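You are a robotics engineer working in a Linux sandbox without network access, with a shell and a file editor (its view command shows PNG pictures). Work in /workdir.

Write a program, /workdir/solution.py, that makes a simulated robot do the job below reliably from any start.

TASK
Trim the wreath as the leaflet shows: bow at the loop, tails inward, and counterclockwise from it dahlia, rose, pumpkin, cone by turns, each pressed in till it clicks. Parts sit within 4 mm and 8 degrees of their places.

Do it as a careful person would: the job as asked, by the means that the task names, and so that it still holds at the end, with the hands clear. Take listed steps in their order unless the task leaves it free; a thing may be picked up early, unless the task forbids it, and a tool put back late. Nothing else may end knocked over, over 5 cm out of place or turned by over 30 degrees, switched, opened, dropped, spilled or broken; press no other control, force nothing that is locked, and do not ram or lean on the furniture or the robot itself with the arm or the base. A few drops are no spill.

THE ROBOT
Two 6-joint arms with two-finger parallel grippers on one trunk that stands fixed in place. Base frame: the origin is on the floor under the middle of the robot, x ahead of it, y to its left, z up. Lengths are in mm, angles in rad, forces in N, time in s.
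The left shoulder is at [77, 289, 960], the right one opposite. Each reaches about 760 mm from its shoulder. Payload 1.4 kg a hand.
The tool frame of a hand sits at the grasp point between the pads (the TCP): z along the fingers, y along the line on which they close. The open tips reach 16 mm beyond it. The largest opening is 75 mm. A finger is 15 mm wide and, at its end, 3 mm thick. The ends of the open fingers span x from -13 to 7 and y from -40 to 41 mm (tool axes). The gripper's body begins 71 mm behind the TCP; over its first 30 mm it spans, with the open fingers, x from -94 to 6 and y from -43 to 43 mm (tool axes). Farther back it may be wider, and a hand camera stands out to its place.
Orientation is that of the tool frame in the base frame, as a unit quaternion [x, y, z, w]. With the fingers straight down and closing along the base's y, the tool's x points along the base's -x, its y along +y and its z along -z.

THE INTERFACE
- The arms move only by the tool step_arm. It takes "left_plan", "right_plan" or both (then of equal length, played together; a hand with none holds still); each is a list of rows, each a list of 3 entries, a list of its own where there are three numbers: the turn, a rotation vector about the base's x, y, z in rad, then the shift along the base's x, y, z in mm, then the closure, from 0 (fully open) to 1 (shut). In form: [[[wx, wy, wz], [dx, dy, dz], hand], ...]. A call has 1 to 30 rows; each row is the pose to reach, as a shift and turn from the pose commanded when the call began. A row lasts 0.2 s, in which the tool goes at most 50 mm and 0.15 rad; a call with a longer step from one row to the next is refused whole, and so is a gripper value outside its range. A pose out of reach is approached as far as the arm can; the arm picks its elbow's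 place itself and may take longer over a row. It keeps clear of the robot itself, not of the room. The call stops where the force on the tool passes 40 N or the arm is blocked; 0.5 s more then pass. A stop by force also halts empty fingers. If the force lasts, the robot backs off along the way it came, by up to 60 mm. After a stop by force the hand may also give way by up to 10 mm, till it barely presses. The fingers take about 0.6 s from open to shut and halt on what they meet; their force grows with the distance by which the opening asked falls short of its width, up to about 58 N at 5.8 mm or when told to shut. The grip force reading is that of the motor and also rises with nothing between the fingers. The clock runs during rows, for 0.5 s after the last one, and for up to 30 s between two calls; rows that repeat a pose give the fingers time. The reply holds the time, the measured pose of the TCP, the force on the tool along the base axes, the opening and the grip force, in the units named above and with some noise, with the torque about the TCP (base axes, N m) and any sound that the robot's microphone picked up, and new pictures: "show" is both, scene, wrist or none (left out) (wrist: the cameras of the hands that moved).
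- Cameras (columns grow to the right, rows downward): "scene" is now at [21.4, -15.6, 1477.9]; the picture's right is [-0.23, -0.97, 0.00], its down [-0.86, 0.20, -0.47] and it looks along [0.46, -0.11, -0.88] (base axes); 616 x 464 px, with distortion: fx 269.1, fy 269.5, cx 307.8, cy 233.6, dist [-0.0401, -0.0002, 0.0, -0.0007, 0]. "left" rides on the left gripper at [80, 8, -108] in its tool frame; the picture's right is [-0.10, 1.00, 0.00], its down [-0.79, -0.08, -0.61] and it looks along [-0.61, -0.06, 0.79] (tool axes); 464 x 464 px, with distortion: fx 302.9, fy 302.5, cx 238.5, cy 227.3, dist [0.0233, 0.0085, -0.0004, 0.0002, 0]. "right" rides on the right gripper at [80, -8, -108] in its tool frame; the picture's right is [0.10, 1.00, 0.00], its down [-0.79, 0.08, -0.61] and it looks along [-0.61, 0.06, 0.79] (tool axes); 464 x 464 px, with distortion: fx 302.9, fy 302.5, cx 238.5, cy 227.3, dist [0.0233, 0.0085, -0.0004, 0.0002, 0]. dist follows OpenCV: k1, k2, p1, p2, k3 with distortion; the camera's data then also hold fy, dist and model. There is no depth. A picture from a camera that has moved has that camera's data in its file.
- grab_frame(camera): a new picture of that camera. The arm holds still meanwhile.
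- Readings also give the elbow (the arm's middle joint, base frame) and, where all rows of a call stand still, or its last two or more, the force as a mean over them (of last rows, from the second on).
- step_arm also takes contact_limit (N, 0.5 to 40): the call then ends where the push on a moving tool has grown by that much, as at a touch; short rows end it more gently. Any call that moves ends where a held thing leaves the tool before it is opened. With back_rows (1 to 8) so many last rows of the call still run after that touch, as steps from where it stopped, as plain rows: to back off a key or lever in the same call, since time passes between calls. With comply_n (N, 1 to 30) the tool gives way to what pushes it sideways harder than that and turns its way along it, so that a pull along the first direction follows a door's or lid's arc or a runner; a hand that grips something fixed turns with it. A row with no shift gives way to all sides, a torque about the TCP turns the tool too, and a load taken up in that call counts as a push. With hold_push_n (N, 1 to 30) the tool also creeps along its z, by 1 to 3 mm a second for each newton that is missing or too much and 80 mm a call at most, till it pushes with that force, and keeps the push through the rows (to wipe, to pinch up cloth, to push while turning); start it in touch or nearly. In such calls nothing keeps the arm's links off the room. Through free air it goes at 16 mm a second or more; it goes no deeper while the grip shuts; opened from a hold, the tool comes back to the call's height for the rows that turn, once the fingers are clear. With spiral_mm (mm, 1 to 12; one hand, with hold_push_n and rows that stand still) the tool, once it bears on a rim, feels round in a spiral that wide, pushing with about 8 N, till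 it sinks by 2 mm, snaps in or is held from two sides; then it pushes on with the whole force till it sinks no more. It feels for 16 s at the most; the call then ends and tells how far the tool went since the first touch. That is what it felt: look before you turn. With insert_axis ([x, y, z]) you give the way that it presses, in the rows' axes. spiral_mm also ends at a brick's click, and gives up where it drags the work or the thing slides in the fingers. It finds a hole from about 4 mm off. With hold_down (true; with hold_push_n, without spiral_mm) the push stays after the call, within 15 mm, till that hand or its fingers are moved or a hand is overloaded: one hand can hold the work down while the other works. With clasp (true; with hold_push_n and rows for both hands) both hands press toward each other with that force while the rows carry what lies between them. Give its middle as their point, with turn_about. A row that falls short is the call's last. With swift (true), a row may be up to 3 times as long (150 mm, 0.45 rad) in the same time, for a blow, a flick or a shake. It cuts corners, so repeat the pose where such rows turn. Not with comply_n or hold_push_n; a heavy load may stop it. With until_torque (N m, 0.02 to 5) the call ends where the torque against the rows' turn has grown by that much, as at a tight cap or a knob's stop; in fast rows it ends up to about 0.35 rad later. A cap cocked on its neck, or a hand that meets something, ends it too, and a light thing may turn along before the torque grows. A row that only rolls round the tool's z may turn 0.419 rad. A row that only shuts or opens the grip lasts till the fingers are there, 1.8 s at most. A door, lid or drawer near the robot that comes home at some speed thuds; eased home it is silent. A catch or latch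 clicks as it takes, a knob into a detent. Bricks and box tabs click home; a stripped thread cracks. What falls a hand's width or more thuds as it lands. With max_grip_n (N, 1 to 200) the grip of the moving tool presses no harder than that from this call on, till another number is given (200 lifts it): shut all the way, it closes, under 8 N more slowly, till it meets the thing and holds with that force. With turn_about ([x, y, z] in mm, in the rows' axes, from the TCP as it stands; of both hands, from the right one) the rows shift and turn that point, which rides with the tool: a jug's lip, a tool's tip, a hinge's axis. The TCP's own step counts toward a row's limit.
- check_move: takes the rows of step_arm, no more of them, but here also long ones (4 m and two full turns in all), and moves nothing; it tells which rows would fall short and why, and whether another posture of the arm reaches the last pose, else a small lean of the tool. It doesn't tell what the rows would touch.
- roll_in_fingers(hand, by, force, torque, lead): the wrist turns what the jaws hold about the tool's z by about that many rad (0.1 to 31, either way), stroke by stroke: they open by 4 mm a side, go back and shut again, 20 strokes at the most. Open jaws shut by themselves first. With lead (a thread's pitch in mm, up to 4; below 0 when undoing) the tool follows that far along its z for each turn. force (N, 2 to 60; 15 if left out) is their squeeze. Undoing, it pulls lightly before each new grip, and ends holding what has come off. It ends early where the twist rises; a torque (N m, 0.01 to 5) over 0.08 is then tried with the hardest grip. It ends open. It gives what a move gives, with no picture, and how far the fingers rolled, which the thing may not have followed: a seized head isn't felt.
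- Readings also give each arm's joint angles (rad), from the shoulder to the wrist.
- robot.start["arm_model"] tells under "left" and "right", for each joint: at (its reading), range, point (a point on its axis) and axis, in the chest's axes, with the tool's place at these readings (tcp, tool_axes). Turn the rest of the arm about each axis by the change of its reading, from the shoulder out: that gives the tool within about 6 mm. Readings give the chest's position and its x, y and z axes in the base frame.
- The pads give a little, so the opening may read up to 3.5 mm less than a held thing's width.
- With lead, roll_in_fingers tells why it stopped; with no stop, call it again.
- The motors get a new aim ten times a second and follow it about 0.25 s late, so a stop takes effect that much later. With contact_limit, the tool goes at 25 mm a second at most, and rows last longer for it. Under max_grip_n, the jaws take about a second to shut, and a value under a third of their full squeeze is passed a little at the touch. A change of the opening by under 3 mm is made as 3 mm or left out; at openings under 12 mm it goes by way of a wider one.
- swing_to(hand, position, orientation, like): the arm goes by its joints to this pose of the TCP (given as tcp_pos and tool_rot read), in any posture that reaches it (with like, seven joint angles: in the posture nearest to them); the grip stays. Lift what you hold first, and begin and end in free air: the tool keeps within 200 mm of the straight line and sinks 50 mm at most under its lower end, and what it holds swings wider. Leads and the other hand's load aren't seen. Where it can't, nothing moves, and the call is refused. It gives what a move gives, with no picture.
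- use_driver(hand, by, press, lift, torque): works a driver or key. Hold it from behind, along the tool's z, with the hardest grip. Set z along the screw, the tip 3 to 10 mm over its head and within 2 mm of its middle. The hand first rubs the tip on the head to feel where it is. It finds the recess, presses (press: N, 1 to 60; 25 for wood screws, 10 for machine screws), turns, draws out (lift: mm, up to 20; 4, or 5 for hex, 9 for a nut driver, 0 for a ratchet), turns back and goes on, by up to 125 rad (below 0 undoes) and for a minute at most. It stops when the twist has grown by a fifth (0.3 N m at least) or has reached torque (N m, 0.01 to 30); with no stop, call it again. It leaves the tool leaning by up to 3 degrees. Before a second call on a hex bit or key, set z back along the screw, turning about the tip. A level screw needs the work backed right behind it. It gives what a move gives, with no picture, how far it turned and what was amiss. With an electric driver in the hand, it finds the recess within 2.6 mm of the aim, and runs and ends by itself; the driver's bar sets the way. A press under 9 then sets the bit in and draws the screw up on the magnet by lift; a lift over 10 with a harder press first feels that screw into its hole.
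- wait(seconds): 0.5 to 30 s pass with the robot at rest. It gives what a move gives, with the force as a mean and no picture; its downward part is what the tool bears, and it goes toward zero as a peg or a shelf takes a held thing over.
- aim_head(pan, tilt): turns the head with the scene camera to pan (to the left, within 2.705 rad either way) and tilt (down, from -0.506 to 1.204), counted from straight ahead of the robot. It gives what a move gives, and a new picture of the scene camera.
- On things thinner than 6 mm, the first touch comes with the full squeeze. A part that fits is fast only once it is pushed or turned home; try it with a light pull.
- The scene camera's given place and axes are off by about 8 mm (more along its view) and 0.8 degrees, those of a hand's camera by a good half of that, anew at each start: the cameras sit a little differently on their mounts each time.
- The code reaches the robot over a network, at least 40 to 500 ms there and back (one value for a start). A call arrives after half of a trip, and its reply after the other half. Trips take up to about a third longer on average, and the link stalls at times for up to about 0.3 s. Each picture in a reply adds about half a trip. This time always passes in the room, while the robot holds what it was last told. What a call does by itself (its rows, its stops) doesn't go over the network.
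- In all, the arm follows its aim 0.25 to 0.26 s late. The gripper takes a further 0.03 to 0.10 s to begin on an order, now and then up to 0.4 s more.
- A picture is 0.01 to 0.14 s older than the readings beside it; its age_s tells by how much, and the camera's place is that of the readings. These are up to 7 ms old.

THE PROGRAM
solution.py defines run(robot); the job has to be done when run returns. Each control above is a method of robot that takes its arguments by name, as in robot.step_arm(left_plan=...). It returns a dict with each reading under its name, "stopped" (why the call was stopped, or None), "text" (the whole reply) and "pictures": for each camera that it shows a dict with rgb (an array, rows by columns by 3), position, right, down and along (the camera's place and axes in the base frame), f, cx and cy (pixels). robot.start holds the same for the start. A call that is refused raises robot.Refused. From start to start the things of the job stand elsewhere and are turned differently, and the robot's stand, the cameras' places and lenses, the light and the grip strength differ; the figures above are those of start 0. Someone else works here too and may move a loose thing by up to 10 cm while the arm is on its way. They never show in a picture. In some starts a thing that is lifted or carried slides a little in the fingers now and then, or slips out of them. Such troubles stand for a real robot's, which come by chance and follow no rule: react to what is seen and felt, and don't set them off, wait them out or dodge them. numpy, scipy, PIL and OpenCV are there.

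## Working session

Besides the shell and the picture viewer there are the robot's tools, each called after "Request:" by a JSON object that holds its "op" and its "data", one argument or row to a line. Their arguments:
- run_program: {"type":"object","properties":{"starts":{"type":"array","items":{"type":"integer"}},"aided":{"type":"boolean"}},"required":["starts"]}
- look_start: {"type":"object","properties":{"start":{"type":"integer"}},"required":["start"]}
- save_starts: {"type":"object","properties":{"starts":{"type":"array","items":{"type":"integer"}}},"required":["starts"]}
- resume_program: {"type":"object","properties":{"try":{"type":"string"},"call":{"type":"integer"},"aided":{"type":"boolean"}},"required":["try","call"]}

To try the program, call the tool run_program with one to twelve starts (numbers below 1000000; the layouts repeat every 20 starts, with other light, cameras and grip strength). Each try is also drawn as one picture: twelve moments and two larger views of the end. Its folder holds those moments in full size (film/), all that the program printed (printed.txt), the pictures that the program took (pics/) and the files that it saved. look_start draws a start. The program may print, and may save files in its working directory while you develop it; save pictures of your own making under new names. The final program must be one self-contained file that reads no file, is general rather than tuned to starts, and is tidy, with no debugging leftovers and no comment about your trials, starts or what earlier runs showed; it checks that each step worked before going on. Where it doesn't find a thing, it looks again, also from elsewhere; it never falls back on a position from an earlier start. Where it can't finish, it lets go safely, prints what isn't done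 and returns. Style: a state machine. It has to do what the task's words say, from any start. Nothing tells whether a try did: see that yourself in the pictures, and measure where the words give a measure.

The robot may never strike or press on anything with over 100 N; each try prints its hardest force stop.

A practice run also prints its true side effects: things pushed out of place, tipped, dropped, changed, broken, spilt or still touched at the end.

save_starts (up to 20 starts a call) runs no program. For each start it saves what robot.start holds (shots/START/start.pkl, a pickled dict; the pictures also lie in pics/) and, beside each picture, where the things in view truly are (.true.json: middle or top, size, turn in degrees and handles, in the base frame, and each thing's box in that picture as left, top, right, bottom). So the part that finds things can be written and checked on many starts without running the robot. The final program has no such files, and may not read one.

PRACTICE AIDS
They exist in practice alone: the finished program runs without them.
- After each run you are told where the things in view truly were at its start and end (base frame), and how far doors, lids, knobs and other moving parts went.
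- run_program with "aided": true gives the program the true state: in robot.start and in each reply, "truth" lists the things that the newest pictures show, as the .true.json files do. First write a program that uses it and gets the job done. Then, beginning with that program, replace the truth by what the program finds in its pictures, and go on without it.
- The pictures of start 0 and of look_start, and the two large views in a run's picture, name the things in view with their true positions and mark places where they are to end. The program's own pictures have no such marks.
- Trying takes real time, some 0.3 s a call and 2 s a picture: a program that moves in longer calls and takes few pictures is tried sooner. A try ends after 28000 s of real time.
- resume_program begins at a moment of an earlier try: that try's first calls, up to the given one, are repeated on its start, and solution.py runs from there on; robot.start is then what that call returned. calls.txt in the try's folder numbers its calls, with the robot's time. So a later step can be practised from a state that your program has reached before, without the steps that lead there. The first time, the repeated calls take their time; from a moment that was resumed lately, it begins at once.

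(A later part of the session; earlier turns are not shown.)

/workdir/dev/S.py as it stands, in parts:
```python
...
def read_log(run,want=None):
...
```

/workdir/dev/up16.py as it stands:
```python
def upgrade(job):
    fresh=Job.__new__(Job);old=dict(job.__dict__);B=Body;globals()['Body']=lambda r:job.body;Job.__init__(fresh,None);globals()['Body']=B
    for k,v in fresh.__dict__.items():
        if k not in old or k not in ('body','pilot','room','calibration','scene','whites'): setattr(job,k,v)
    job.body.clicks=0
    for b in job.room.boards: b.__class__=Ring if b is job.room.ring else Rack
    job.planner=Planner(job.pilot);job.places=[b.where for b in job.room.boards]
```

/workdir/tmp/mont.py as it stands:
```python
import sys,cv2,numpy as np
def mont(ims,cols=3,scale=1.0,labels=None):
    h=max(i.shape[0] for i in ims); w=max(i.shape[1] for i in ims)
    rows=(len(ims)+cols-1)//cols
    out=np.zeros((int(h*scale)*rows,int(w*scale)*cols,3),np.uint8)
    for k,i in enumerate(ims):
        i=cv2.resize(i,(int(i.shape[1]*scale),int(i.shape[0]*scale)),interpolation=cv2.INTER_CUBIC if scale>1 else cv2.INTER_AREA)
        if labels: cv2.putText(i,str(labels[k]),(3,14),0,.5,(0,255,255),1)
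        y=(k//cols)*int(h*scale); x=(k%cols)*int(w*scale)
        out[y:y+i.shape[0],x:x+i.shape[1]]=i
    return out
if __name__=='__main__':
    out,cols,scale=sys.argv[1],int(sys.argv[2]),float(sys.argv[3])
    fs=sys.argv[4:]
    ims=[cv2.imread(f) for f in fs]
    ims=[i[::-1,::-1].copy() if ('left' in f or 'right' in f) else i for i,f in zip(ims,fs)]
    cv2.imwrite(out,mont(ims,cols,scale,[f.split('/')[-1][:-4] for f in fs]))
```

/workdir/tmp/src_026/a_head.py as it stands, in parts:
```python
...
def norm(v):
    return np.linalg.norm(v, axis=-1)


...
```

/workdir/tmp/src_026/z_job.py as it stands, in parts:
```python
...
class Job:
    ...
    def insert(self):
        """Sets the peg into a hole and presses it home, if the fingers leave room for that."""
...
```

```bash
cd /workdir; grep heard runs/026_start29/dev.txt | cut -c1-250; sed -n '/== insert #119/,/== examine #170/p' runs/026_start29/dev.txt | grep -v wait | cut -c1-200; python3 - <<'EOF'
import sys;sys.path.insert(0,'/workdir/dev')
from S import *
L=read_log('026_start29',())
for i in (0,141,142,143): print(i,L[i][0],L[i][2]['text'][:1500],'\n')
for i in range(120,215):
    T=L[i][2].get('truth')
    if T: print(i,[t for t in T if 'dahlia' in t['name'] and abs(t['centre'][1]+123)<30])
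EOF
```

```text
   #6086 r  14 [  -1.7 -276.6  359.5] -> [ 531.3 -223.2 1174.4] F [0.3 0.3 0.9] w 0.0 39.6 t 9648.1 ['heard: thud', 'stopped in row 10 (right hand): the held thing left the tool; the commanded pose is now the measured one']
   #6379 r  11 [138.9  54.9  58.9] -> [514.  -25.6 939.8] F [-0.5 -0.6 -0.5] w 37.6 51.3 t 10122.4 ['heard: thud']
== insert #119 t 200.20 cpu 16 mb 217 13:40:15
   #120 l  5 [-5.8 21.9 56.8] -> [428.1  52.6 962.6] F [ 0.3 -0.6  0.3] w 75.0 0.1 t 202.3 
   #121 l  12 [ 59.3 244.9 303.4] -> [ 486.6  299.2 1263.1] F [-0.1 -0.2  1. ] w 75.0 0.0 t 205.3 
SEAT 13 cost 0.32 z [ 0.4  4.4 -9. ]
   #124 r  10 [ -98.4 -106.9  -34.2] -> [ 392.8 -128.1  867.5] F [-0.5 -0.3 -0.6] w 46.5 52.0 t 210.1 
   #127 grab_frame {'camera': 'right'}
  holes [16 14 13 12 11  3  4  7] True moved [-0.6  0.5  0. ] slid 0.04 stems 34.70 37.25
   #128 r  5 [ 8.1 83.  42.2] -> [399.5 -49.7 905.6] F [-0.2 -0.4  0.3] w 46.5 52.4 t 214.1 
   #129 r  5 [ -8.9 -84.6 -39.6] -> [ 392.5 -130.9  870.8] F [ 0.7  1.1 -0.5] w 46.5 51.8 t 215.6 
   #131 r  4 [ -0.4   1.3 -67.7] -> [ 392.1 -129.3  803.9] F [-0.6 -0.9  0.7] w 46.5 52.5 t 218.1 
   #132 r  2 [-0.7  0.2 -9.4] -> [ 391.8 -129.7  793.4] F [ 0.6  0.6 -0.1] w 46.7 51.8 t 219.1 
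   #133 r  2 [-0.6  1.   1.1] -> [ 391.3 -129.3  793.3] F [ 0.3  0.  -0.1] w 46.7 52.0 t 220.0 
   #134 r  2 [-0.2  0.7  1.2] -> [ 390.  -129.2  793.5] F [ 0.1  0.7 -1.5] w 46.7 52.4 t 221.0 
   #135 r  2 [1.3 0.3 1. ] -> [ 389.7 -128.1  794.5] F [-0.1 -0.1  0. ] w 46.7 51.7 t 222.0 
   #136 r  4 [ -5.8  -4.4 -14.2] -> [ 392.1 -127.8  790.6] F [ 0.5 -1.3  6. ] w 46.7 51.9 t 223.4 
PECK [-2.   0.2  3.4] [ 0.5  1.1 -0.4] surface 0.00 [ 0.5 -1.3  6. ]
   #137 r  4 [ 7.5  3.2 12.9] -> [ 392.7 -130.   793.6] F [ 0.4  0.3 -0.6] w 46.7 52.4 t 224.7 
   #138 r  2 [-0.8 -0.4 -0.4] -> [ 392.3 -129.9  793.1] F [-0.4  0.4 -0.1] w 46.7 52.3 t 225.7 
   #139 r  4 [ -5.9  -4.4 -13.3] -> [ 391.8 -130.9  785.1] F [1.4 0.2 0.4] w 46.7 51.9 t 227.1 
  partly [-0.1 -1.6 -5.9] [1.4 0.2 0.4]
   #140 r  5 [-3.7 -3.1 -6.8] -> [ 391.5 -131.2  781.2] F [ 2.1  0.8 -1. ] w 46.7 52.4 t 228.7 
PECK [ 0.3 -0.6  2.1] [-0.2 -1.9 -9.7] surface -0.36 [ 2.1  0.8 -1. ]
   #141 r  4 [9.1 6.3 3. ] -> [ 391.6 -130.4  779.3] F [-1.1 -0.2  0.2] w 46.7 51.6 t 230.0 
  lowered [ -0.2  -1.1 -11.6] of 14.00
   #142 r  24 [0. 0. 0.] -> [ 392.  -130.4  777.9] F [-0.5 -0.1 -0.6] w 46.7 51.9 t 235.4 
PRESS 22.00 slant 0.15 lag 48.93 [  0.   -0.9 -13.1] [-0.5 -0.1 -0.6]
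   #143 r  24 [0. 0. 0.] -> [ 391.6 -129.7  777.9] F [-1.1  0.1  0.1] w 46.5 52.1 t 240.8 
PRESS 28.00 slant 0.15 lag 62.16 [ -0.4  -0.2 -13.1] [-1.1  0.1  0.1]
   #144 r  2 [ 0.2  0.1 -2.3] -> [ 392.8 -130.1  777.5] F [1.3 0.4 1. ] w 46.5 51.7 t 241.8 
SET 13 pecks 2 room 4.80 tip [  0.5  -0.5 -13.5]
   #145 r  2 [0. 0. 0.] -> [ 392.6 -129.4  776.8] F [0.5 0.2 0.1] w 55.7 0.1 t 243.0 
   #146 r  5 [-0.6 -0.4 72.9] -> [ 388.9 -132.1  846.2] F [ 1.4 -0.2  0.7] w 55.7 0.1 t 244.6 
   #147 r  2 [0. 0. 0.] -> [ 389.2 -132.1  848.2] F [ 0.4  0.  -0.2] w 74.7 0.0 t 245.7 
== examine #147 t 245.70 cpu 17 mb 217 13:41:32
   #148 r  22 [158.3 -75.9 160.4] -> [ 549.1 -208.4 1006.2] F [ 1.3  0.5 -0.4] w 74.7 0.0 t 251.1 
   #149 r  9 [-197.2  104.1 -143. ] -> [ 354.8 -102.   868.6] F [-0.3  0.6 -0.2] w 74.7 0.1 t 253.4 
   #152 grab_frame {'camera': 'right'}
   #153 r  14 [  55.6 -101.1   62.3] -> [ 407.6 -202.4  928.9] F [ 0.4 -0.4 -0.1] w 74.7 0.0 t 259.1 
   #154 r  6 [-18.   26.9 -65. ] -> [ 390.7 -177.5  863.1] F [ 0.1 -0.1  0.9] w 74.7 0.0 t 260.9 
   #157 grab_frame {'camera': 'right'}
EXAMINE dahlia right [ 408.8 -129.4  775.5] tilt 0.00 score 534.67 head 0.49 stem 27.38 true ([390.0, -123.0, 766.0], 0, 128.0)
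== press_home #157 t 263.10 cpu 18 mb 217 13:41:55
TAMP right [ 408.8 -129.4  787.5] z [  0.   0. -10.]
   #158 r  2 [0. 0. 0.] -> [ 390.1 -177.4  862.5] F [0.3 0.6 0.7] w 13.9 0.1 t 265.2 
   #159 r  11 [-55.9 220.5 204.3] -> [ 334.6   42.3 1064.6] F [-1.3 -0.8 -1.2] w 13.9 0.1 t 268.0 
   #160 r  9 [  53.7 -167.5 -216.9] -> [ 387.5 -120.6  851.4] F [-0.8 -0.9 -0.8] w 13.9 0.0 t 270.4 
   #162 r  5 [  0.8  -4.7 -37.9] -> [ 388.2 -127.3  814.7] F [ 0.1 -0.3  0.2] w 13.9 0.1 t 273.0 
   #163 r  2 [ 0.   2.2 -6.2] -> [ 388.8 -126.1  809.3] F [-1.1 -1.   0.1] w 13.9 0.1 t 274.1 
   #164 r  2 [-0.9  1.5 -0.8] -> [ 387.7 -125.2  806.9] F [-0.3 -0.8  0.5] w 13.9 0.0 t 275.0 
   #165 r  4 [ -2.2   0.  -11.4] -> [ 388.8 -124.4  800.5] F [-0.3  0.   2.9] w 13.9 0.0 t 276.4 
   #166 r  24 [0. 0. 0.] -> [ 388.2 -125.2  800.8] F [-1.3  0.7  2.6] w 13.9 0.1 t 281.8 
PRESS 22.00 slant 0.00 lag 57.33 [ 0.6 -1.4 -0.8] [-1.3  0.7  2.6]
   #167 r  24 [0. 0. 0.] -> [ 388.6 -125.7  801. ] F [0.9 0.8 3.8] w 13.9 0.2 t 287.2 
PRESS 29.00 slant 0.00 lag 74.71 [ 0.8 -1.5 -0.5] [0.9 0.8 3.8]
   #168 r  3 [ 3.2  0.8 18. ] -> [ 387.5 -125.4  809.6] F [-0.3  0.1 -0.6] w 13.9 0.0 t 288.3 
SILENT 13
   #169 r  3 [ 0.5 -0.2 40.6] -> [ 388.5 -125.5  849.4] F [-0.8  0.3  0.4] w 13.9 0.0 t 289.5 
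   #170 r  2 [0. 0. 0.] -> [ 388.7 -124.7  851.2] F [-0.3 -0.5 -0.3] w 75.0 0.1 t 290.9 
== examine #170 t 290.90 cpu 18 mb 217 13:42:37
0 start clock: 0.0
left_tcp_pos: [277.8, 439.2, 976.5]
left_tool_rot: [-0.002, 1.0, 0.006, 0.002]
left_wrist_force: [-0.8, 0.2, 0.5]
left_wrist_torque: [0.04, -0.01, 0.01]
left_width: 75.0
left_grasp_force: 0.1
left_joint angles: [-0.483, 0.086, 0.0, 1.751, 1.299, 1.58, -0.48]
left_elbow: [98.0, 320.0, 1223.0]
right_tcp_pos: [274.8, -189.8, 1027.9]
right_tool_rot: [0.002, 1.0, 0.001, -0.002]
right_wrist_force: [-0.4, 0.1, 0.2]
right_wrist_torque: [0.02, 0.02, 0.01]
right_width: 75.0
right_grasp_force: 0.1
right_joint angles: [0.401, 0.052, 0.0, 1.583, 1.51, 1.569, 0.405]
right_elbow: [91.0, -287.0, 1224.0]
chest position: [-0.1, 0.2, 959.8]
chest axes: [[1.0, -0.0002, 0.0], [0.0002, 1.0, 0.0], [0.0, 0.0, 1.0]]
head pan, tilt: [-0.063, 1.049] 

141 step_arm clock: 230.0
left_tcp_pos: [485.9, 299.3, 1264.6]
left_tool_rot: [0.004, 0.716, -0.001, 0.699]
left_wrist_force: [-0.9, -0.2, -0.1]
left_wrist_torque: [0.03, -0.03, 0.0]
left_width: 75.0
left_grasp_force: 0.0
left_joint angles: [0.0, -0.25, 0.0, 1.658, 0.187, 1.564, -0.003]
left_elbow: [14.9, 300.1, 1216.1]
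right_tcp_pos: [391.6, -130.4, 779.3]
right_tool_rot: [-0.658, 0.718, 0.167, 0.157]
right_wrist_force: [-1.1, -0.2, 0.2]
right_wrist_torque: [0.0, -0.02, 0.0]
right_width: 46.7
right_grasp_force: 51.6
right_joint angles: [0.384, 0.541, 0.0, 1.986, 0.422, 1.147, -1.058]
right_elbow: [205.0, -242.0, 1186.0]
right joints allow a turn about the tool's z of: [3.316, -0.873]
chest position: [-0.1, 0.2, 959.8]
chest axes: [[1.0, 0.0, 0.0], [0.0, 1.0, 0.0], [0.0, 0.0, 1.0]]
head pan, tilt: [0.0, 1.0] 

142 step_arm clock: 235.4
left_tcp_pos: [485.9, 299.3, 1264.7]
left_tool_rot: [0.004, 0.716, -0.001, 0.699]
left_wrist_force: [0.3, 0.4, -0.8]
left_wrist_torque: [-0.01, 0.02, 0.01]
left_width: 75.0
left_grasp_force: 0.0
left_joint angles: [0.0, -0.25, 0.0, 1.658, 0.187, 1.564, -0.003]
left_elbow: [14.9, 300.1, 1216.1]
right_tcp_pos: [392.0, -130.4, 777.9]
right_tool_rot: [-0.656, 0.719, 0.169, 0.157]
right_wrist_force: [-0.5, -0.1, -0.6]
right_wrist_torque: [-0.01, -0.01, -0.04]
right_width: 46.7
right_grasp_force: 51.9
right_joint angles: [0.38, 0.548, 0.0, 1.983, 0.421, 1.141, -1.058]
right_elbow: [205.9, -242.0, 1184.9]
right joints allow a turn about the tool's z of: [3.316, -0.873]
chest position: [-0.1, 0.2, 959.8]
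chest axes: [[1.0, 0.0, 0.0], [0.0, 1.0, 0.0], [0.0, 0.0, 1.0]]
head pan, tilt: [0.0, 1.0] 

143 step_arm clock: 240.8
left_tcp_pos: [485.8, 299.3, 1264.8]
left_tool_rot: [0.004, 0.716, -0.001, 0.698]
left_wrist_force: [0.6, -0.1, 1.0]
left_wrist_torque: [0.0, 0.02, -0.03]
left_width: 75.0
left_grasp_force: 0.2
left_joint angles: [0.0, -0.25, 0.0, 1.658, 0.187, 1.564, -0.003]
left_elbow: [14.9, 300.1, 1216.1]
right_tcp_pos: [391.6, -129.7, 777.9]
right_tool_rot: [-0.655, 0.719, 0.171, 0.157]
right_wrist_force: [-1.1, 0.1, 0.1]
right_wrist_torque: [0.01, -0.04, -0.01]
right_width: 46.5
right_grasp_force: 52.1
right_joint angles: [0.38, 0.55, 0.0, 1.979, 0.426, 1.14, -1.056]
right_elbow: [207.0, -241.2, 1185.0]
right joints allow a turn about the tool's z of: [3.316, -0.873]
chest position: [-0.1, 0.2, 959.8]
chest axes: [[1.0, 0.0, 0.0], [0.0, 1.0, 0.0], [0.0, 0.0, 1.0]]
head pan, tilt: [0.0, 1.0] 

120 []
121 []
122 []
123 []
124 [{'name': 'dahlia pick', 'centre': [391.0, -123.0, 855.0], 'size': [49.0, 47.0, 43.0], 'yaw': 128.0, 'tilt': 9, 'foot_top_z': [828.0, 881.0]}]
125 [{'name': 'dahlia pick', 'centre': [391.0, -123.0, 855.0], 'size': [49.0, 47.0, 43.0], 'yaw': 128.0, 'tilt': 9, 'foot_top_z': [828.0, 881.0]}]
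126 [{'name': 'dahlia pick', 'centre': [391.0, -123.0, 855.0], 'size': [49.0, 47.0, 43.0], 'yaw': 128.0, 'tilt': 9, 'foot_top_z': [828.0, 881.0]}]
127 [{'name': 'dahlia pick', 'centre': [391.0, -123.0, 855.0], 'size': [49.0, 47.0, 43.0], 'yaw': 128.0, 'tilt': 9, 'foot_top_z': [828.0, 881.0]}]
128 []
129 [{'name': 'dahlia pick', 'centre': [390.0, -123.0, 859.0], 'size': [49.0, 47.0, 43.0], 'yaw': 129.0, 'tilt': 1, 'foot_top_z': [837.0, 882.0]}]
130 [{'name': 'dahlia pick', 'centre': [390.0, -123.0, 859.0], 'size': [49.0, 47.0, 43.0], 'yaw': 128.0, 'tilt': 1, 'foot_top_z': [837.0, 882.0]}]
131 [{'name': 'dahlia pick', 'centre': [390.0, -122.0, 793.0], 'size': [49.0, 47.0, 43.0], 'yaw': 128.0, 'tilt': 2, 'foot_top_z': [770.0, 815.0]}]
132 [{'name': 'dahlia pick', 'centre': [390.0, -123.0, 782.0], 'size': [49.0, 47.0, 43.0], 'yaw': 128.0, 'tilt': 1, 'foot_top_z': [759.0, 804.0]}]
133 [{'name': 'dahlia pick', 'centre': [389.0, -123.0, 782.0], 'size': [49.0, 47.0, 43.0], 'yaw': 128.0, 'tilt': 1, 'foot_top_z': [759.0, 804.0]}]
134 [{'name': 'dahlia pick', 'centre': [388.0, -123.0, 782.0], 'size': [49.0, 47.0, 43.0], 'yaw': 128.0, 'tilt': 1, 'foot_top_z': [759.0, 804.0]}]
135 [{'name': 'dahlia pick', 'centre': [388.0, -122.0, 783.0], 'size': [49.0, 47.0, 43.0], 'yaw': 128.0, 'tilt': 1, 'foot_top_z': [760.0, 805.0]}]
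136 [{'name': 'dahlia pick', 'centre': [390.0, -121.0, 780.0], 'size': [49.0, 47.0, 43.0], 'yaw': 128.0, 'tilt': 1, 'foot_top_z': [757.0, 802.0]}]
137 [{'name': 'dahlia pick', 'centre': [390.0, -123.0, 782.0], 'size': [49.0, 47.0, 43.0], 'yaw': 128.0, 'tilt': 1, 'foot_top_z': [760.0, 804.0]}]
138 [{'name': 'dahlia pick', 'centre': [390.0, -123.0, 781.0], 'size': [49.0, 47.0, 43.0], 'yaw': 128.0, 'tilt': 1, 'foot_top_z': [759.0, 804.0]}]
139 [{'name': 'dahlia pick', 'centre': [389.0, -124.0, 774.0], 'size': [49.0, 47.0, 43.0], 'yaw': 128.0, 'tilt': 1, 'foot_top_z': [751.0, 796.0]}]
140 [{'name': 'dahlia pick', 'centre': [389.0, -124.0, 770.0], 'size': [49.0, 47.0, 43.0], 'yaw': 129.0, 'tilt': 1, 'foot_top_z': [747.0, 792.0]}]
141 [{'name': 'dahlia pick', 'centre': [389.0, -124.0, 768.0], 'size': [49.0, 47.0, 43.0], 'yaw': 128.0, 'tilt': 1, 'foot_top_z': [745.0, 791.0]}]
142 [{'name': 'dahlia pick', 'centre': [390.0, -123.0, 766.0], 'size': [49.0, 47.0, 43.0], 'yaw': 128.0, 'tilt': 1, 'foot_top_z': [744.0, 789.0]}]
143 [{'name': 'dahlia pick', 'centre': [390.0, -123.0, 767.0], 'size': [49.0, 47.0, 43.0], 'yaw': 128.0, 'tilt': 1, 'foot_top_z': [745.0, 789.0]}]
144 [{'name': 'dahlia pick', 'centre': [390.0, -123.0, 766.0], 'size': [49.0, 47.0, 43.0], 'yaw': 128.0, 'tilt': 1, 'foot_top_z': [744.0, 788.0]}]
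145 [{'name': 'dahlia pick', 'centre': [390.0, -123.0, 766.0], 'size': [49.0, 47.0, 43.0], 'yaw': 128.0, 'tilt': 0, 'foot_top_z': [744.0, 787.0]}]
146 [{'name': 'dahlia pick', 'centre': [390.0, -123.0, 766.0], 'size': [49.0, 47.0, 43.0], 'yaw': 128.0, 'tilt': 0, 'foot_top_z': [744.0, 787.0]}]
147 [{'name': 'dahlia pick', 'centre': [390.0, -123.0, 766.0], 'size': [49.0, 47.0, 43.0], 'yaw': 128.0, 'tilt': 0, 'foot_top_z': [744.0, 787.0]}]
148 [{'name': 'dahlia pick', 'centre': [390.0, -123.0, 766.0], 'size': [49.0, 47.0, 43.0], 'yaw': 128.0, 'tilt': 0, 'foot_top_z': [744.0, 787.0]}]
149 [{'name': 'dahlia pick', 'centre': [390.0, -123.0, 766.0], 'size': [49.0, 47.0, 43.0], 'yaw': 128.0, 'tilt': 0, 'foot_top_z': [744.0, 787.0]}]
150 [{'name': 'dahlia pick', 'centre': [390.0, -123.0, 766.0], 'size': [49.0, 47.0, 43.0], 'yaw': 128.0, 'tilt': 0, 'foot_top_z': [744.0, 787.0]}]
151 [{'name': 'dahlia pick', 'centre': [390.0, -123.0, 766.0], 'size': [49.0, 47.0, 43.0], 'yaw': 128.0, 'tilt': 0, 'foot_top_z': [744.0, 787.0]}]
152 [{'name': 'dahlia pick', 'centre': [390.0, -123.0, 766.0], 'size': [49.0, 47.0, 43.0], 'yaw': 128.0, 'tilt': 0, 'foot_top_z': [744.0, 787.0]}]
153 [{'name': 'dahlia pick', 'centre': [390.0, -123.0, 766.0], 'size': [49.0, 47.0, 43.0], 'yaw': 128.0, 'tilt': 0, 'foot_top_z': [744.0, 787.0]}]
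154 [{'name': 'dahlia pick', 'centre': [390.0, -123.0, 766.0], 'size': [49.0, 47.0, 43.0], 'yaw': 128.0, 'tilt': 0, 'foot_top_z': [744.0, 787.0]}]
155 [{'name': 'dahlia pick', 'centre': [390.0, -123.0, 766.0], 'size': [49.0, 47.0, 43.0], 'yaw': 128.0, 'tilt': 0, 'foot_top_z': [744.0, 787.0]}]
156 [{'name': 'dahlia pick', 'centre': [390.0, -123.0, 766.0], 'size': [49.0, 47.0, 43.0], 'yaw': 128.0, 'tilt': 0, 'foot_top_z': [744.0, 787.0]}]
157 [{'name': 'dahlia pick', 'centre': [390.0, -123.0, 766.0], 'size': [49.0, 47.0, 43.0], 'yaw': 128.0, 'tilt': 0, 'foot_top_z': [744.0, 787.0]}]
158 [{'name': 'dahlia pick', 'centre': [390.0, -123.0, 766.0], 'size': [49.0, 47.0, 43.0], 'yaw': 128.0, 'tilt': 0, 'foot_top_z': [744.0, 787.0]}]
159 [{'name': 'dahlia pick', 'centre': [390.0, -123.0, 766.0], 'size': [49.0, 47.0, 43.0], 'yaw': 128.0, 'tilt': 0, 'foot_top_z': [744.0, 787.0]}]
160 [{'name': 'dahlia pick', 'centre': [390.0, -123.0, 766.0], 'size': [49.0, 47.0, 43.0], 'yaw': 128.0, 'tilt': 0, 'foot_top_z': [744.0, 787.0]}]
161 [{'name': 'dahlia pick', 'centre': [390.0, -123.0, 766.0], 'size': [49.0, 47.0, 43.0], 'yaw': 128.0, 'tilt': 0, 'foot_top_z': [744.0, 787.0]}]
162 [{'name': 'dahlia pick', 'centre': [390.0, -123.0, 766.0], 'size': [49.0, 47.0, 43.0], 'yaw': 128.0, 'tilt': 0, 'foot_top_z': [744.0, 787.0]}]
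163 [{'name': 'dahlia pick', 'centre': [390.0, -123.0, 766.0], 'size': [49.0, 47.0, 43.0], 'yaw': 128.0, 'tilt': 0, 'foot_top_z': [744.0, 787.0]}]
164 [{'name': 'dahlia pick', 'centre': [390.0, -123.0, 766.0], 'size': [49.0, 47.0, 43.0], 'yaw': 128.0, 'tilt': 0, 'foot_top_z': [744.0, 787.0]}]
165 [{'name': 'dahlia pick', 'centre': [390.0, -123.0, 766.0], 'size': [49.0, 47.0, 43.0], 'yaw': 128.0, 'tilt': 0, 'foot_top_z': [744.0, 788.0]}]
166 [{'name': 'dahlia pick', 'centre': [390.0, -123.0, 766.0], 'size': [49.0, 47.0, 43.0], 'yaw': 128.0, 'tilt': 1, 'foot_top_z': [743.0, 788.0]}]
167 [{'name': 'dahlia pick', 'centre': [390.0, -123.0, 766.0], 'size': [49.0, 47.0, 43.0], 'yaw': 128.0, 'tilt': 1, 'foot_top_z': [743.0, 788.0]}]
168 [{'name': 'dahlia pick', 'centre': [390.0, -123.0, 766.0], 'size': [49.0, 47.0, 43.0], 'yaw': 128.0, 'tilt': 0, 'foot_top_z': [744.0, 787.0]}]
169 [{'name': 'dahlia pick', 'centre': [390.0, -123.0, 766.0], 'size': [49.0, 47.0, 43.0], 'yaw': 128.0, 'tilt': 0, 'foot_top_z': [744.0, 787.0]}]
170 [{'name': 'dahlia pick', 'centre': [390.0, -123.0, 766.0], 'size': [49.0, 47.0, 43.0], 'yaw': 128.0, 'tilt': 0, 'foot_top_z': [744.0, 787.0]}]
171 [{'name': 'dahlia pick', 'centre': [390.0, -123.0, 766.0], 'size': [49.0, 47.0, 43.0], 'yaw': 128.0, 'tilt': 0, 'foot_top_z': [744.0, 787.0]}]
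172 [{'name': 'dahlia pick', 'centre': [390.0, -123.0, 766.0], 'size': [49.0, 47.0, 43.0], 'yaw': 128.0, 'tilt': 0, 'foot_top_z': [744.0, 787.0]}]
173 [{'name': 'dahlia pick', 'centre': [390.0, -123.0, 766.0], 'size': [49.0, 47.0, 43.0], 'yaw': 128.0, 'tilt': 0, 'foot_top_z': [744.0, 787.0]}]
174 [{'name': 'dahlia pick', 'centre': [390.0, -123.0, 766.0], 'size': [49.0, 47.0, 43.0], 'yaw': 128.0, 'tilt': 0, 'foot_top_z': [744.0, 787.0]}]
175 [{'name': 'dahlia pick', 'centre': [390.0, -123.0, 766.0], 'size': [49.0, 47.0, 43.0], 'yaw': 128.0, 'tilt': 0, 'foot_top_z': [744.0, 787.0]}]
176 [{'name': 'dahlia pick', 'centre': [390.0, -123.0, 766.0], 'size': [49.0, 47.0, 43.0], 'yaw': 128.0, 'tilt': 0, 'foot_top_z': [744.0, 787.0]}]
177 [{'name': 'dahlia pick', 'centre': [390.0, -123.0, 766.0], 'size': [49.0, 47.0, 43.0], 'yaw': 128.0, 'tilt': 0, 'foot_top_z': [744.0, 787.0]}]
178 [{'name': 'dahlia pick', 'centre': [390.0, -123.0, 766.0], 'size': [49.0, 47.0, 43.0], 'yaw': 128.0, 'tilt': 0, 'foot_top_z': [744.0, 787.0]}]
179 [{'name': 'dahlia pick', 'centre': [390.0, -123.0, 766.0], 'size': [49.0, 47.0, 43.0], 'yaw': 128.0, 'tilt': 0, 'foot_top_z': [744.0, 787.0]}]
180 [{'name': 'dahlia pick', 'centre': [390.0, -123.0, 766.0], 'size': [49.0, 47.0, 43.0], 'yaw': 128.0, 'tilt': 0, 'foot_top_z': [744.0, 787.0]}]
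181 [{'name': 'dahlia pick', 'centre': [390.0, -123.0, 766.0], 'size': [49.0, 47.0, 43.0], 'yaw': 128.0, 'tilt': 0, 'foot_top_z': [744.0, 787.0]}]
182 [{'name': 'dahlia pick', 'centre': [390.0, -123.0, 766.0], 'size': [49.0, 47.0, 43.0], 'yaw': 128.0, 'tilt': 0, 'foot_top_z': [744.0, 787.0]}]
183 [{'name': 'dahlia pick', 'centre': [390.0, -123.0, 766.0], 'size': [49.0, 47.0, 43.0], 'yaw': 128.0, 'tilt': 0, 'foot_top_z': [744.0, 787.0]}]
184 [{'name': 'dahlia pick', 'centre': [390.0, -123.0, 766.0], 'size': [49.0, 47.0, 43.0], 'yaw': 128.0, 'tilt': 0, 'foot_top_z': [744.0, 787.0]}]
185 [{'name': 'dahlia pick', 'centre': [390.0, -123.0, 766.0], 'size': [49.0, 47.0, 43.0], 'yaw': 128.0, 'tilt': 0, 'foot_top_z': [744.0, 787.0]}]
186 [{'name': 'dahlia pick', 'centre': [390.0, -123.0, 766.0], 'size': [49.0, 47.0, 43.0], 'yaw': 128.0, 'tilt': 0, 'foot_top_z': [744.0, 787.0]}]
187 [{'name': 'dahlia pick', 'centre': [390.0, -123.0, 766.0], 'size': [49.0, 47.0, 43.0], 'yaw': 128.0, 'tilt': 0, 'foot_top_z': [744.0, 787.0]}]
188 [{'name': 'dahlia pick', 'centre': [390.0, -123.0, 766.0], 'size': [49.0, 47.0, 43.0], 'yaw': 128.0, 'tilt': 0, 'foot_top_z': [744.0, 787.0]}]
189 [{'name': 'dahlia pick', 'centre': [390.0, -123.0, 766.0], 'size': [49.0, 47.0, 43.0], 'yaw': 128.0, 'tilt': 1, 'foot_top_z': [744.0, 788.0]}]
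190 [{'name': 'dahlia pick', 'centre': [390.0, -123.0, 766.0], 'size': [49.0, 47.0, 43.0], 'yaw': 128.0, 'tilt': 1, 'foot_top_z': [744.0, 788.0]}]
191 [{'name': 'dahlia pick', 'centre': [390.0, -123.0, 766.0], 'size': [49.0, 47.0, 43.0], 'yaw': 128.0, 'tilt': 1, 'foot_top_z': [743.0, 788.0]}]
192 [{'name': 'dahlia pick', 'centre': [390.0, -123.0, 766.0], 'size': [49.0, 47.0, 43.0], 'yaw': 128.0, 'tilt': 0, 'foot_top_z': [744.0, 787.0]}]
193 [{'name': 'dahlia pick', 'centre': [390.0, -123.0, 766.0], 'size': [49.0, 47.0, 43.0], 'yaw': 128.0, 'tilt': 0, 'foot_top_z': [744.0, 787.0]}]
194 [{'name': 'dahlia pick', 'centre': [390.0, -123.0, 766.0], 'size': [49.0, 47.0, 43.0], 'yaw': 128.0, 'tilt': 0, 'foot_top_z': [744.0, 787.0]}]
195 [{'name': 'dahlia pick', 'centre': [390.0, -123.0, 766.0], 'size': [49.0, 47.0, 43.0], 'yaw': 128.0, 'tilt': 0, 'foot_top_z': [744.0, 787.0]}]
196 [{'name': 'dahlia pick', 'centre': [390.0, -123.0, 766.0], 'size': [49.0, 47.0, 43.0], 'yaw': 128.0, 'tilt': 0, 'foot_top_z': [744.0, 787.0]}]
197 [{'name': 'dahlia pick', 'centre': [390.0, -123.0, 766.0], 'size': [49.0, 47.0, 43.0], 'yaw': 128.0, 'tilt': 0, 'foot_top_z': [744.0, 787.0]}]
198 [{'name': 'dahlia pick', 'centre': [390.0, -123.0, 766.0], 'size': [49.0, 47.0, 43.0], 'yaw': 128.0, 'tilt': 0, 'foot_top_z': [744.0, 787.0]}]
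199 [{'name': 'dahlia pick', 'centre': [390.0, -123.0, 766.0], 'size': [49.0, 47.0, 43.0], 'yaw': 128.0, 'tilt': 0, 'foot_top_z': [744.0, 787.0]}]
200 [{'name': 'dahlia pick', 'centre': [390.0, -123.0, 766.0], 'size': [49.0, 47.0, 43.0], 'yaw': 128.0, 'tilt': 0, 'foot_top_z': [744.0, 787.0]}]
201 [{'name': 'dahlia pick', 'centre': [390.0, -123.0, 766.0], 'size': [49.0, 47.0, 43.0], 'yaw': 128.0, 'tilt': 0, 'foot_top_z': [744.0, 787.0]}]
202 [{'name': 'dahlia pick', 'centre': [390.0, -123.0, 766.0], 'size': [49.0, 47.0, 43.0], 'yaw': 128.0, 'tilt': 0, 'foot_top_z': [744.0, 787.0]}]
203 [{'name': 'dahlia pick', 'centre': [390.0, -123.0, 766.0], 'size': [49.0, 47.0, 43.0], 'yaw': 128.0, 'tilt': 0, 'foot_top_z': [744.0, 787.0]}]
204 [{'name': 'dahlia pick', 'centre': [390.0, -123.0, 766.0], 'size': [49.0, 47.0, 43.0], 'yaw': 128.0, 'tilt': 0, 'foot_top_z': [744.0, 787.0]}]
205 [{'name': 'dahlia pick', 'centre': [390.0, -123.0, 766.0], 'size': [49.0, 47.0, 43.0], 'yaw': 128.0, 'tilt': 0, 'foot_top_z': [744.0, 787.0]}]
206 [{'name': 'dahlia pick', 'centre': [390.0, -123.0, 766.0], 'size': [49.0, 47.0, 43.0], 'yaw': 128.0, 'tilt': 0, 'foot_top_z': [744.0, 787.0]}]
207 [{'name': 'dahlia pick', 'centre': [390.0, -123.0, 766.0], 'size': [49.0, 47.0, 43.0], 'yaw': 128.0, 'tilt': 0, 'foot_top_z': [744.0, 787.0]}]
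208 [{'name': 'dahlia pick', 'centre': [390.0, -123.0, 766.0], 'size': [49.0, 47.0, 43.0], 'yaw': 128.0, 'tilt': 0, 'foot_top_z': [744.0, 787.0]}]
209 [{'name': 'dahlia pick', 'centre': [390.0, -123.0, 766.0], 'size': [49.0, 47.0, 43.0], 'yaw': 128.0, 'tilt': 0, 'foot_top_z': [744.0, 787.0]}]
210 [{'name': 'dahlia pick', 'centre': [390.0, -123.0, 766.0], 'size': [49.0, 47.0, 43.0], 'yaw': 128.0, 'tilt': 0, 'foot_top_z': [744.0, 787.0]}]
211 [{'name': 'dahlia pick', 'centre': [390.0, -123.0, 766.0], 'size': [49.0, 47.0, 43.0], 'yaw': 128.0, 'tilt': 0, 'foot_top_z': [744.0, 787.0]}]
212 [{'name': 'dahlia pick', 'centre': [390.0, -123.0, 766.0], 'size': [49.0, 47.0, 43.0], 'yaw': 128.0, 'tilt': 0, 'foot_top_z': [744.0, 788.0]}]
213 [{'name': 'dahlia pick', 'centre': [390.0, -124.0, 766.0], 'size': [49.0, 47.0, 43.0], 'yaw': 129.0, 'tilt': 1, 'foot_top_z': [744.0, 788.0]}]
214 [{'name': 'dahlia pick', 'centre': [390.0, -124.0, 766.0], 'size': [49.0, 47.0, 43.0], 'yaw': 129.0, 'tilt': 2, 'foot_top_z': [743.0, 788.0]}]
```

View /workdir/runs/026_start29/film.png

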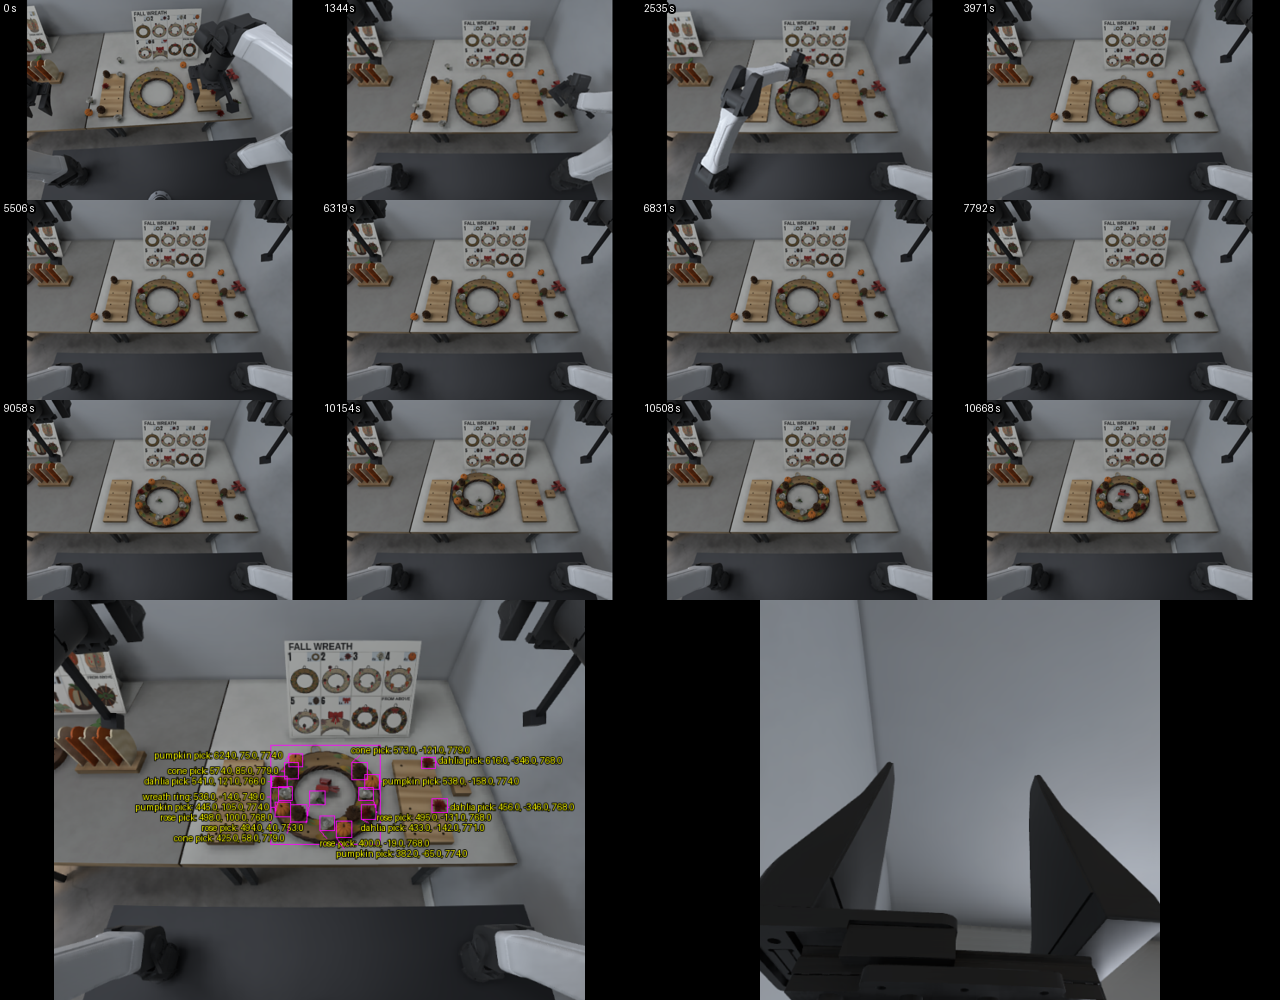

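```bash
cd /workdir; cat > tmp/t4.py <<'EOF'
import sys;sys.path.insert(0,'/workdir/dev')
from S import *
L=read_log('026_start29',())
last=None
for i,(n,k,r) in enumerate(L):
    T=r.get('truth') or []
    ring=[t for t in T if 'ring' in t['name']]
    if ring and (last is None or norm(np.array(ring[0]['centre'])-last)>5):
        last=np.array(ring[0]['centre']);print(i,'ring',last,ring[0]['yaw'],ring[0]['tilt'],[(t['name'][:3],t['centre'][2],t['tilt']) for t in T if 'pick' in t['name'] and norm(np.array(t['centre'])-last)<190][:9])
EOF
python3 tmp/t4.py | cut -c1-260; grep -n "SETBACK.*cone\|SETBACK.*ring\|SETBACK.*rest" runs/026_start29/dev.txt | cut -c1-100; grep -E "^(PRESS)" runs/026_start29/dev.txt | awk '{print $2,$4}' | sort | uniq -c | sort -rn | head -8
```

```text
0 ring [508. -20. 749.] -92.0 0 []
5579 ring [503. -19. 749.] -92.0 0 [('ros', 753.0, 71), ('pum', 774.0, 0), ('con', 779.0, 0), ('dah', 766.0, 0), ('ros', 768.0, 0), ('pum', 774.0, 0), ('ros', 768.0, 0), ('pum', 774.0, 0), ('con', 779.0, 1)]
6375 ring [496. -23. 757.] -92.0 3 [('ros', 753.0, 71), ('pum', 776.0, 3), ('con', 788.0, 3), ('dah', 768.0, 3), ('ros', 781.0, 3), ('pum', 789.0, 3), ('con', 791.0, 3), ('ros', 783.0, 3), ('pum', 780.0, 3)]
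6377 ring [497. -23. 764.] -92.0 6 [('ros', 753.0, 71), ('pum', 777.0, 6), ('con', 794.0, 6), ('dah', 769.0, 6), ('ros', 791.0, 6), ('pum', 801.0, 6), ('con', 801.0, 6), ('ros', 795.0, 6), ('pum', 784.0, 6)]
6378 ring [491. -27. 796.] -89.0 18 [('ros', 753.0, 71), ('pum', 783.0, 18), ('con', 820.0, 21), ('dah', 774.0, 18), ('ros', 835.0, 18), ('pum', 859.0, 18), ('con', 849.0, 22), ('ros', 852.0, 18), ('pum', 800.0, 18)]
6379 ring [563.  10. 749.] -79.0 0 [('ros', 753.0, 71), ('pum', 774.0, 0), ('con', 779.0, 0), ('dah', 766.0, 0), ('ros', 768.0, 0), ('pum', 774.0, 0), ('con', 779.0, 0), ('ros', 768.0, 0), ('pum', 774.0, 0)]
6460 ring [548. -10. 750.] -78.0 0 [('ros', 753.0, 71), ('pum', 774.0, 0), ('con', 780.0, 0), ('dah', 766.0, 0), ('ros', 769.0, 0), ('pum', 775.0, 0), ('con', 780.0, 0), ('ros', 769.0, 0), ('pum', 775.0, 0)]
6465 ring [543. -14. 750.] -79.0 0 [('ros', 753.0, 71), ('pum', 774.0, 0), ('con', 780.0, 0), ('dah', 766.0, 0), ('ros', 769.0, 0), ('pum', 775.0, 0), ('con', 780.0, 0), ('ros', 769.0, 0), ('pum', 775.0, 0)]
6629 ring [536. -14. 749.] -80.0 0 [('ros', 753.0, 71), ('pum', 774.0, 0), ('con', 779.0, 0), ('dah', 766.0, 0), ('ros', 768.0, 0), ('pum', 774.0, 0), ('con', 779.0, 0), ('ros', 768.0, 0), ('pum', 774.0, 0)]
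5189:SETBACK the right hand was stopped at the ring 
6952:SETBACK the way to the cone is blocked 
7189:SETBACK the way to the cone is blocked 
7516:SETBACK the way to the cone is blocked 
7555:SETBACK the way to the cone is blocked 
7595:SETBACK the way to the cone is blocked 
7647:SETBACK the cone doesn't show in the fingers 
7653:SETBACK the right hand didn't get to its rest 
8041:SETBACK the ring's holes aren't where they were 
8134:SETBACK the cone is stuck 
8331:SETBACK the way to the cone is blocked 
8442:SETBACK the ring's holes aren't where they were 
     39 22.00 0.00
     36 29.00 0.00
     16 22.00 0.15
     15 28.00 0.15
      3 29.00 0.07
      1 26.60 0.27
```

```bash
cd /workdir && ls && wc -l src/* && ls runs | tail -30 && ls STOP 2>/dev/null
```

```text
__pycache__
dev
pics
runs
shots
solution.py
src
start0
tmp
   113 src/a_head.py
   136 src/b_kin.py
    63 src/c_cam.py
   137 src/d_body.py
   222 src/e_boards.py
   164 src/f_room.py
   120 src/g_parts.py
    98 src/h_space.py
   110 src/i_pilot.py
   271 src/j_sight.py
   127 src/k_eyes.py
    69 src/k_spot.py
   283 src/l_plans.py
   118 src/m_insert.py
   409 src/z_job.py
  2440 total
024_start2
024_start4
024_start5
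024_start6
024_start7
024_start9
025_start0
025_start12
025_start15
025_start16
025_start18
025_start19
025_start25
025_start30
025_start33
025_start34
025_start4
025_start9
026_start20
026_start21
026_start23
026_start26
026_start28
026_start29
026_start32
026_start37
026_start38
026_start50
026_start53
026_start54
```

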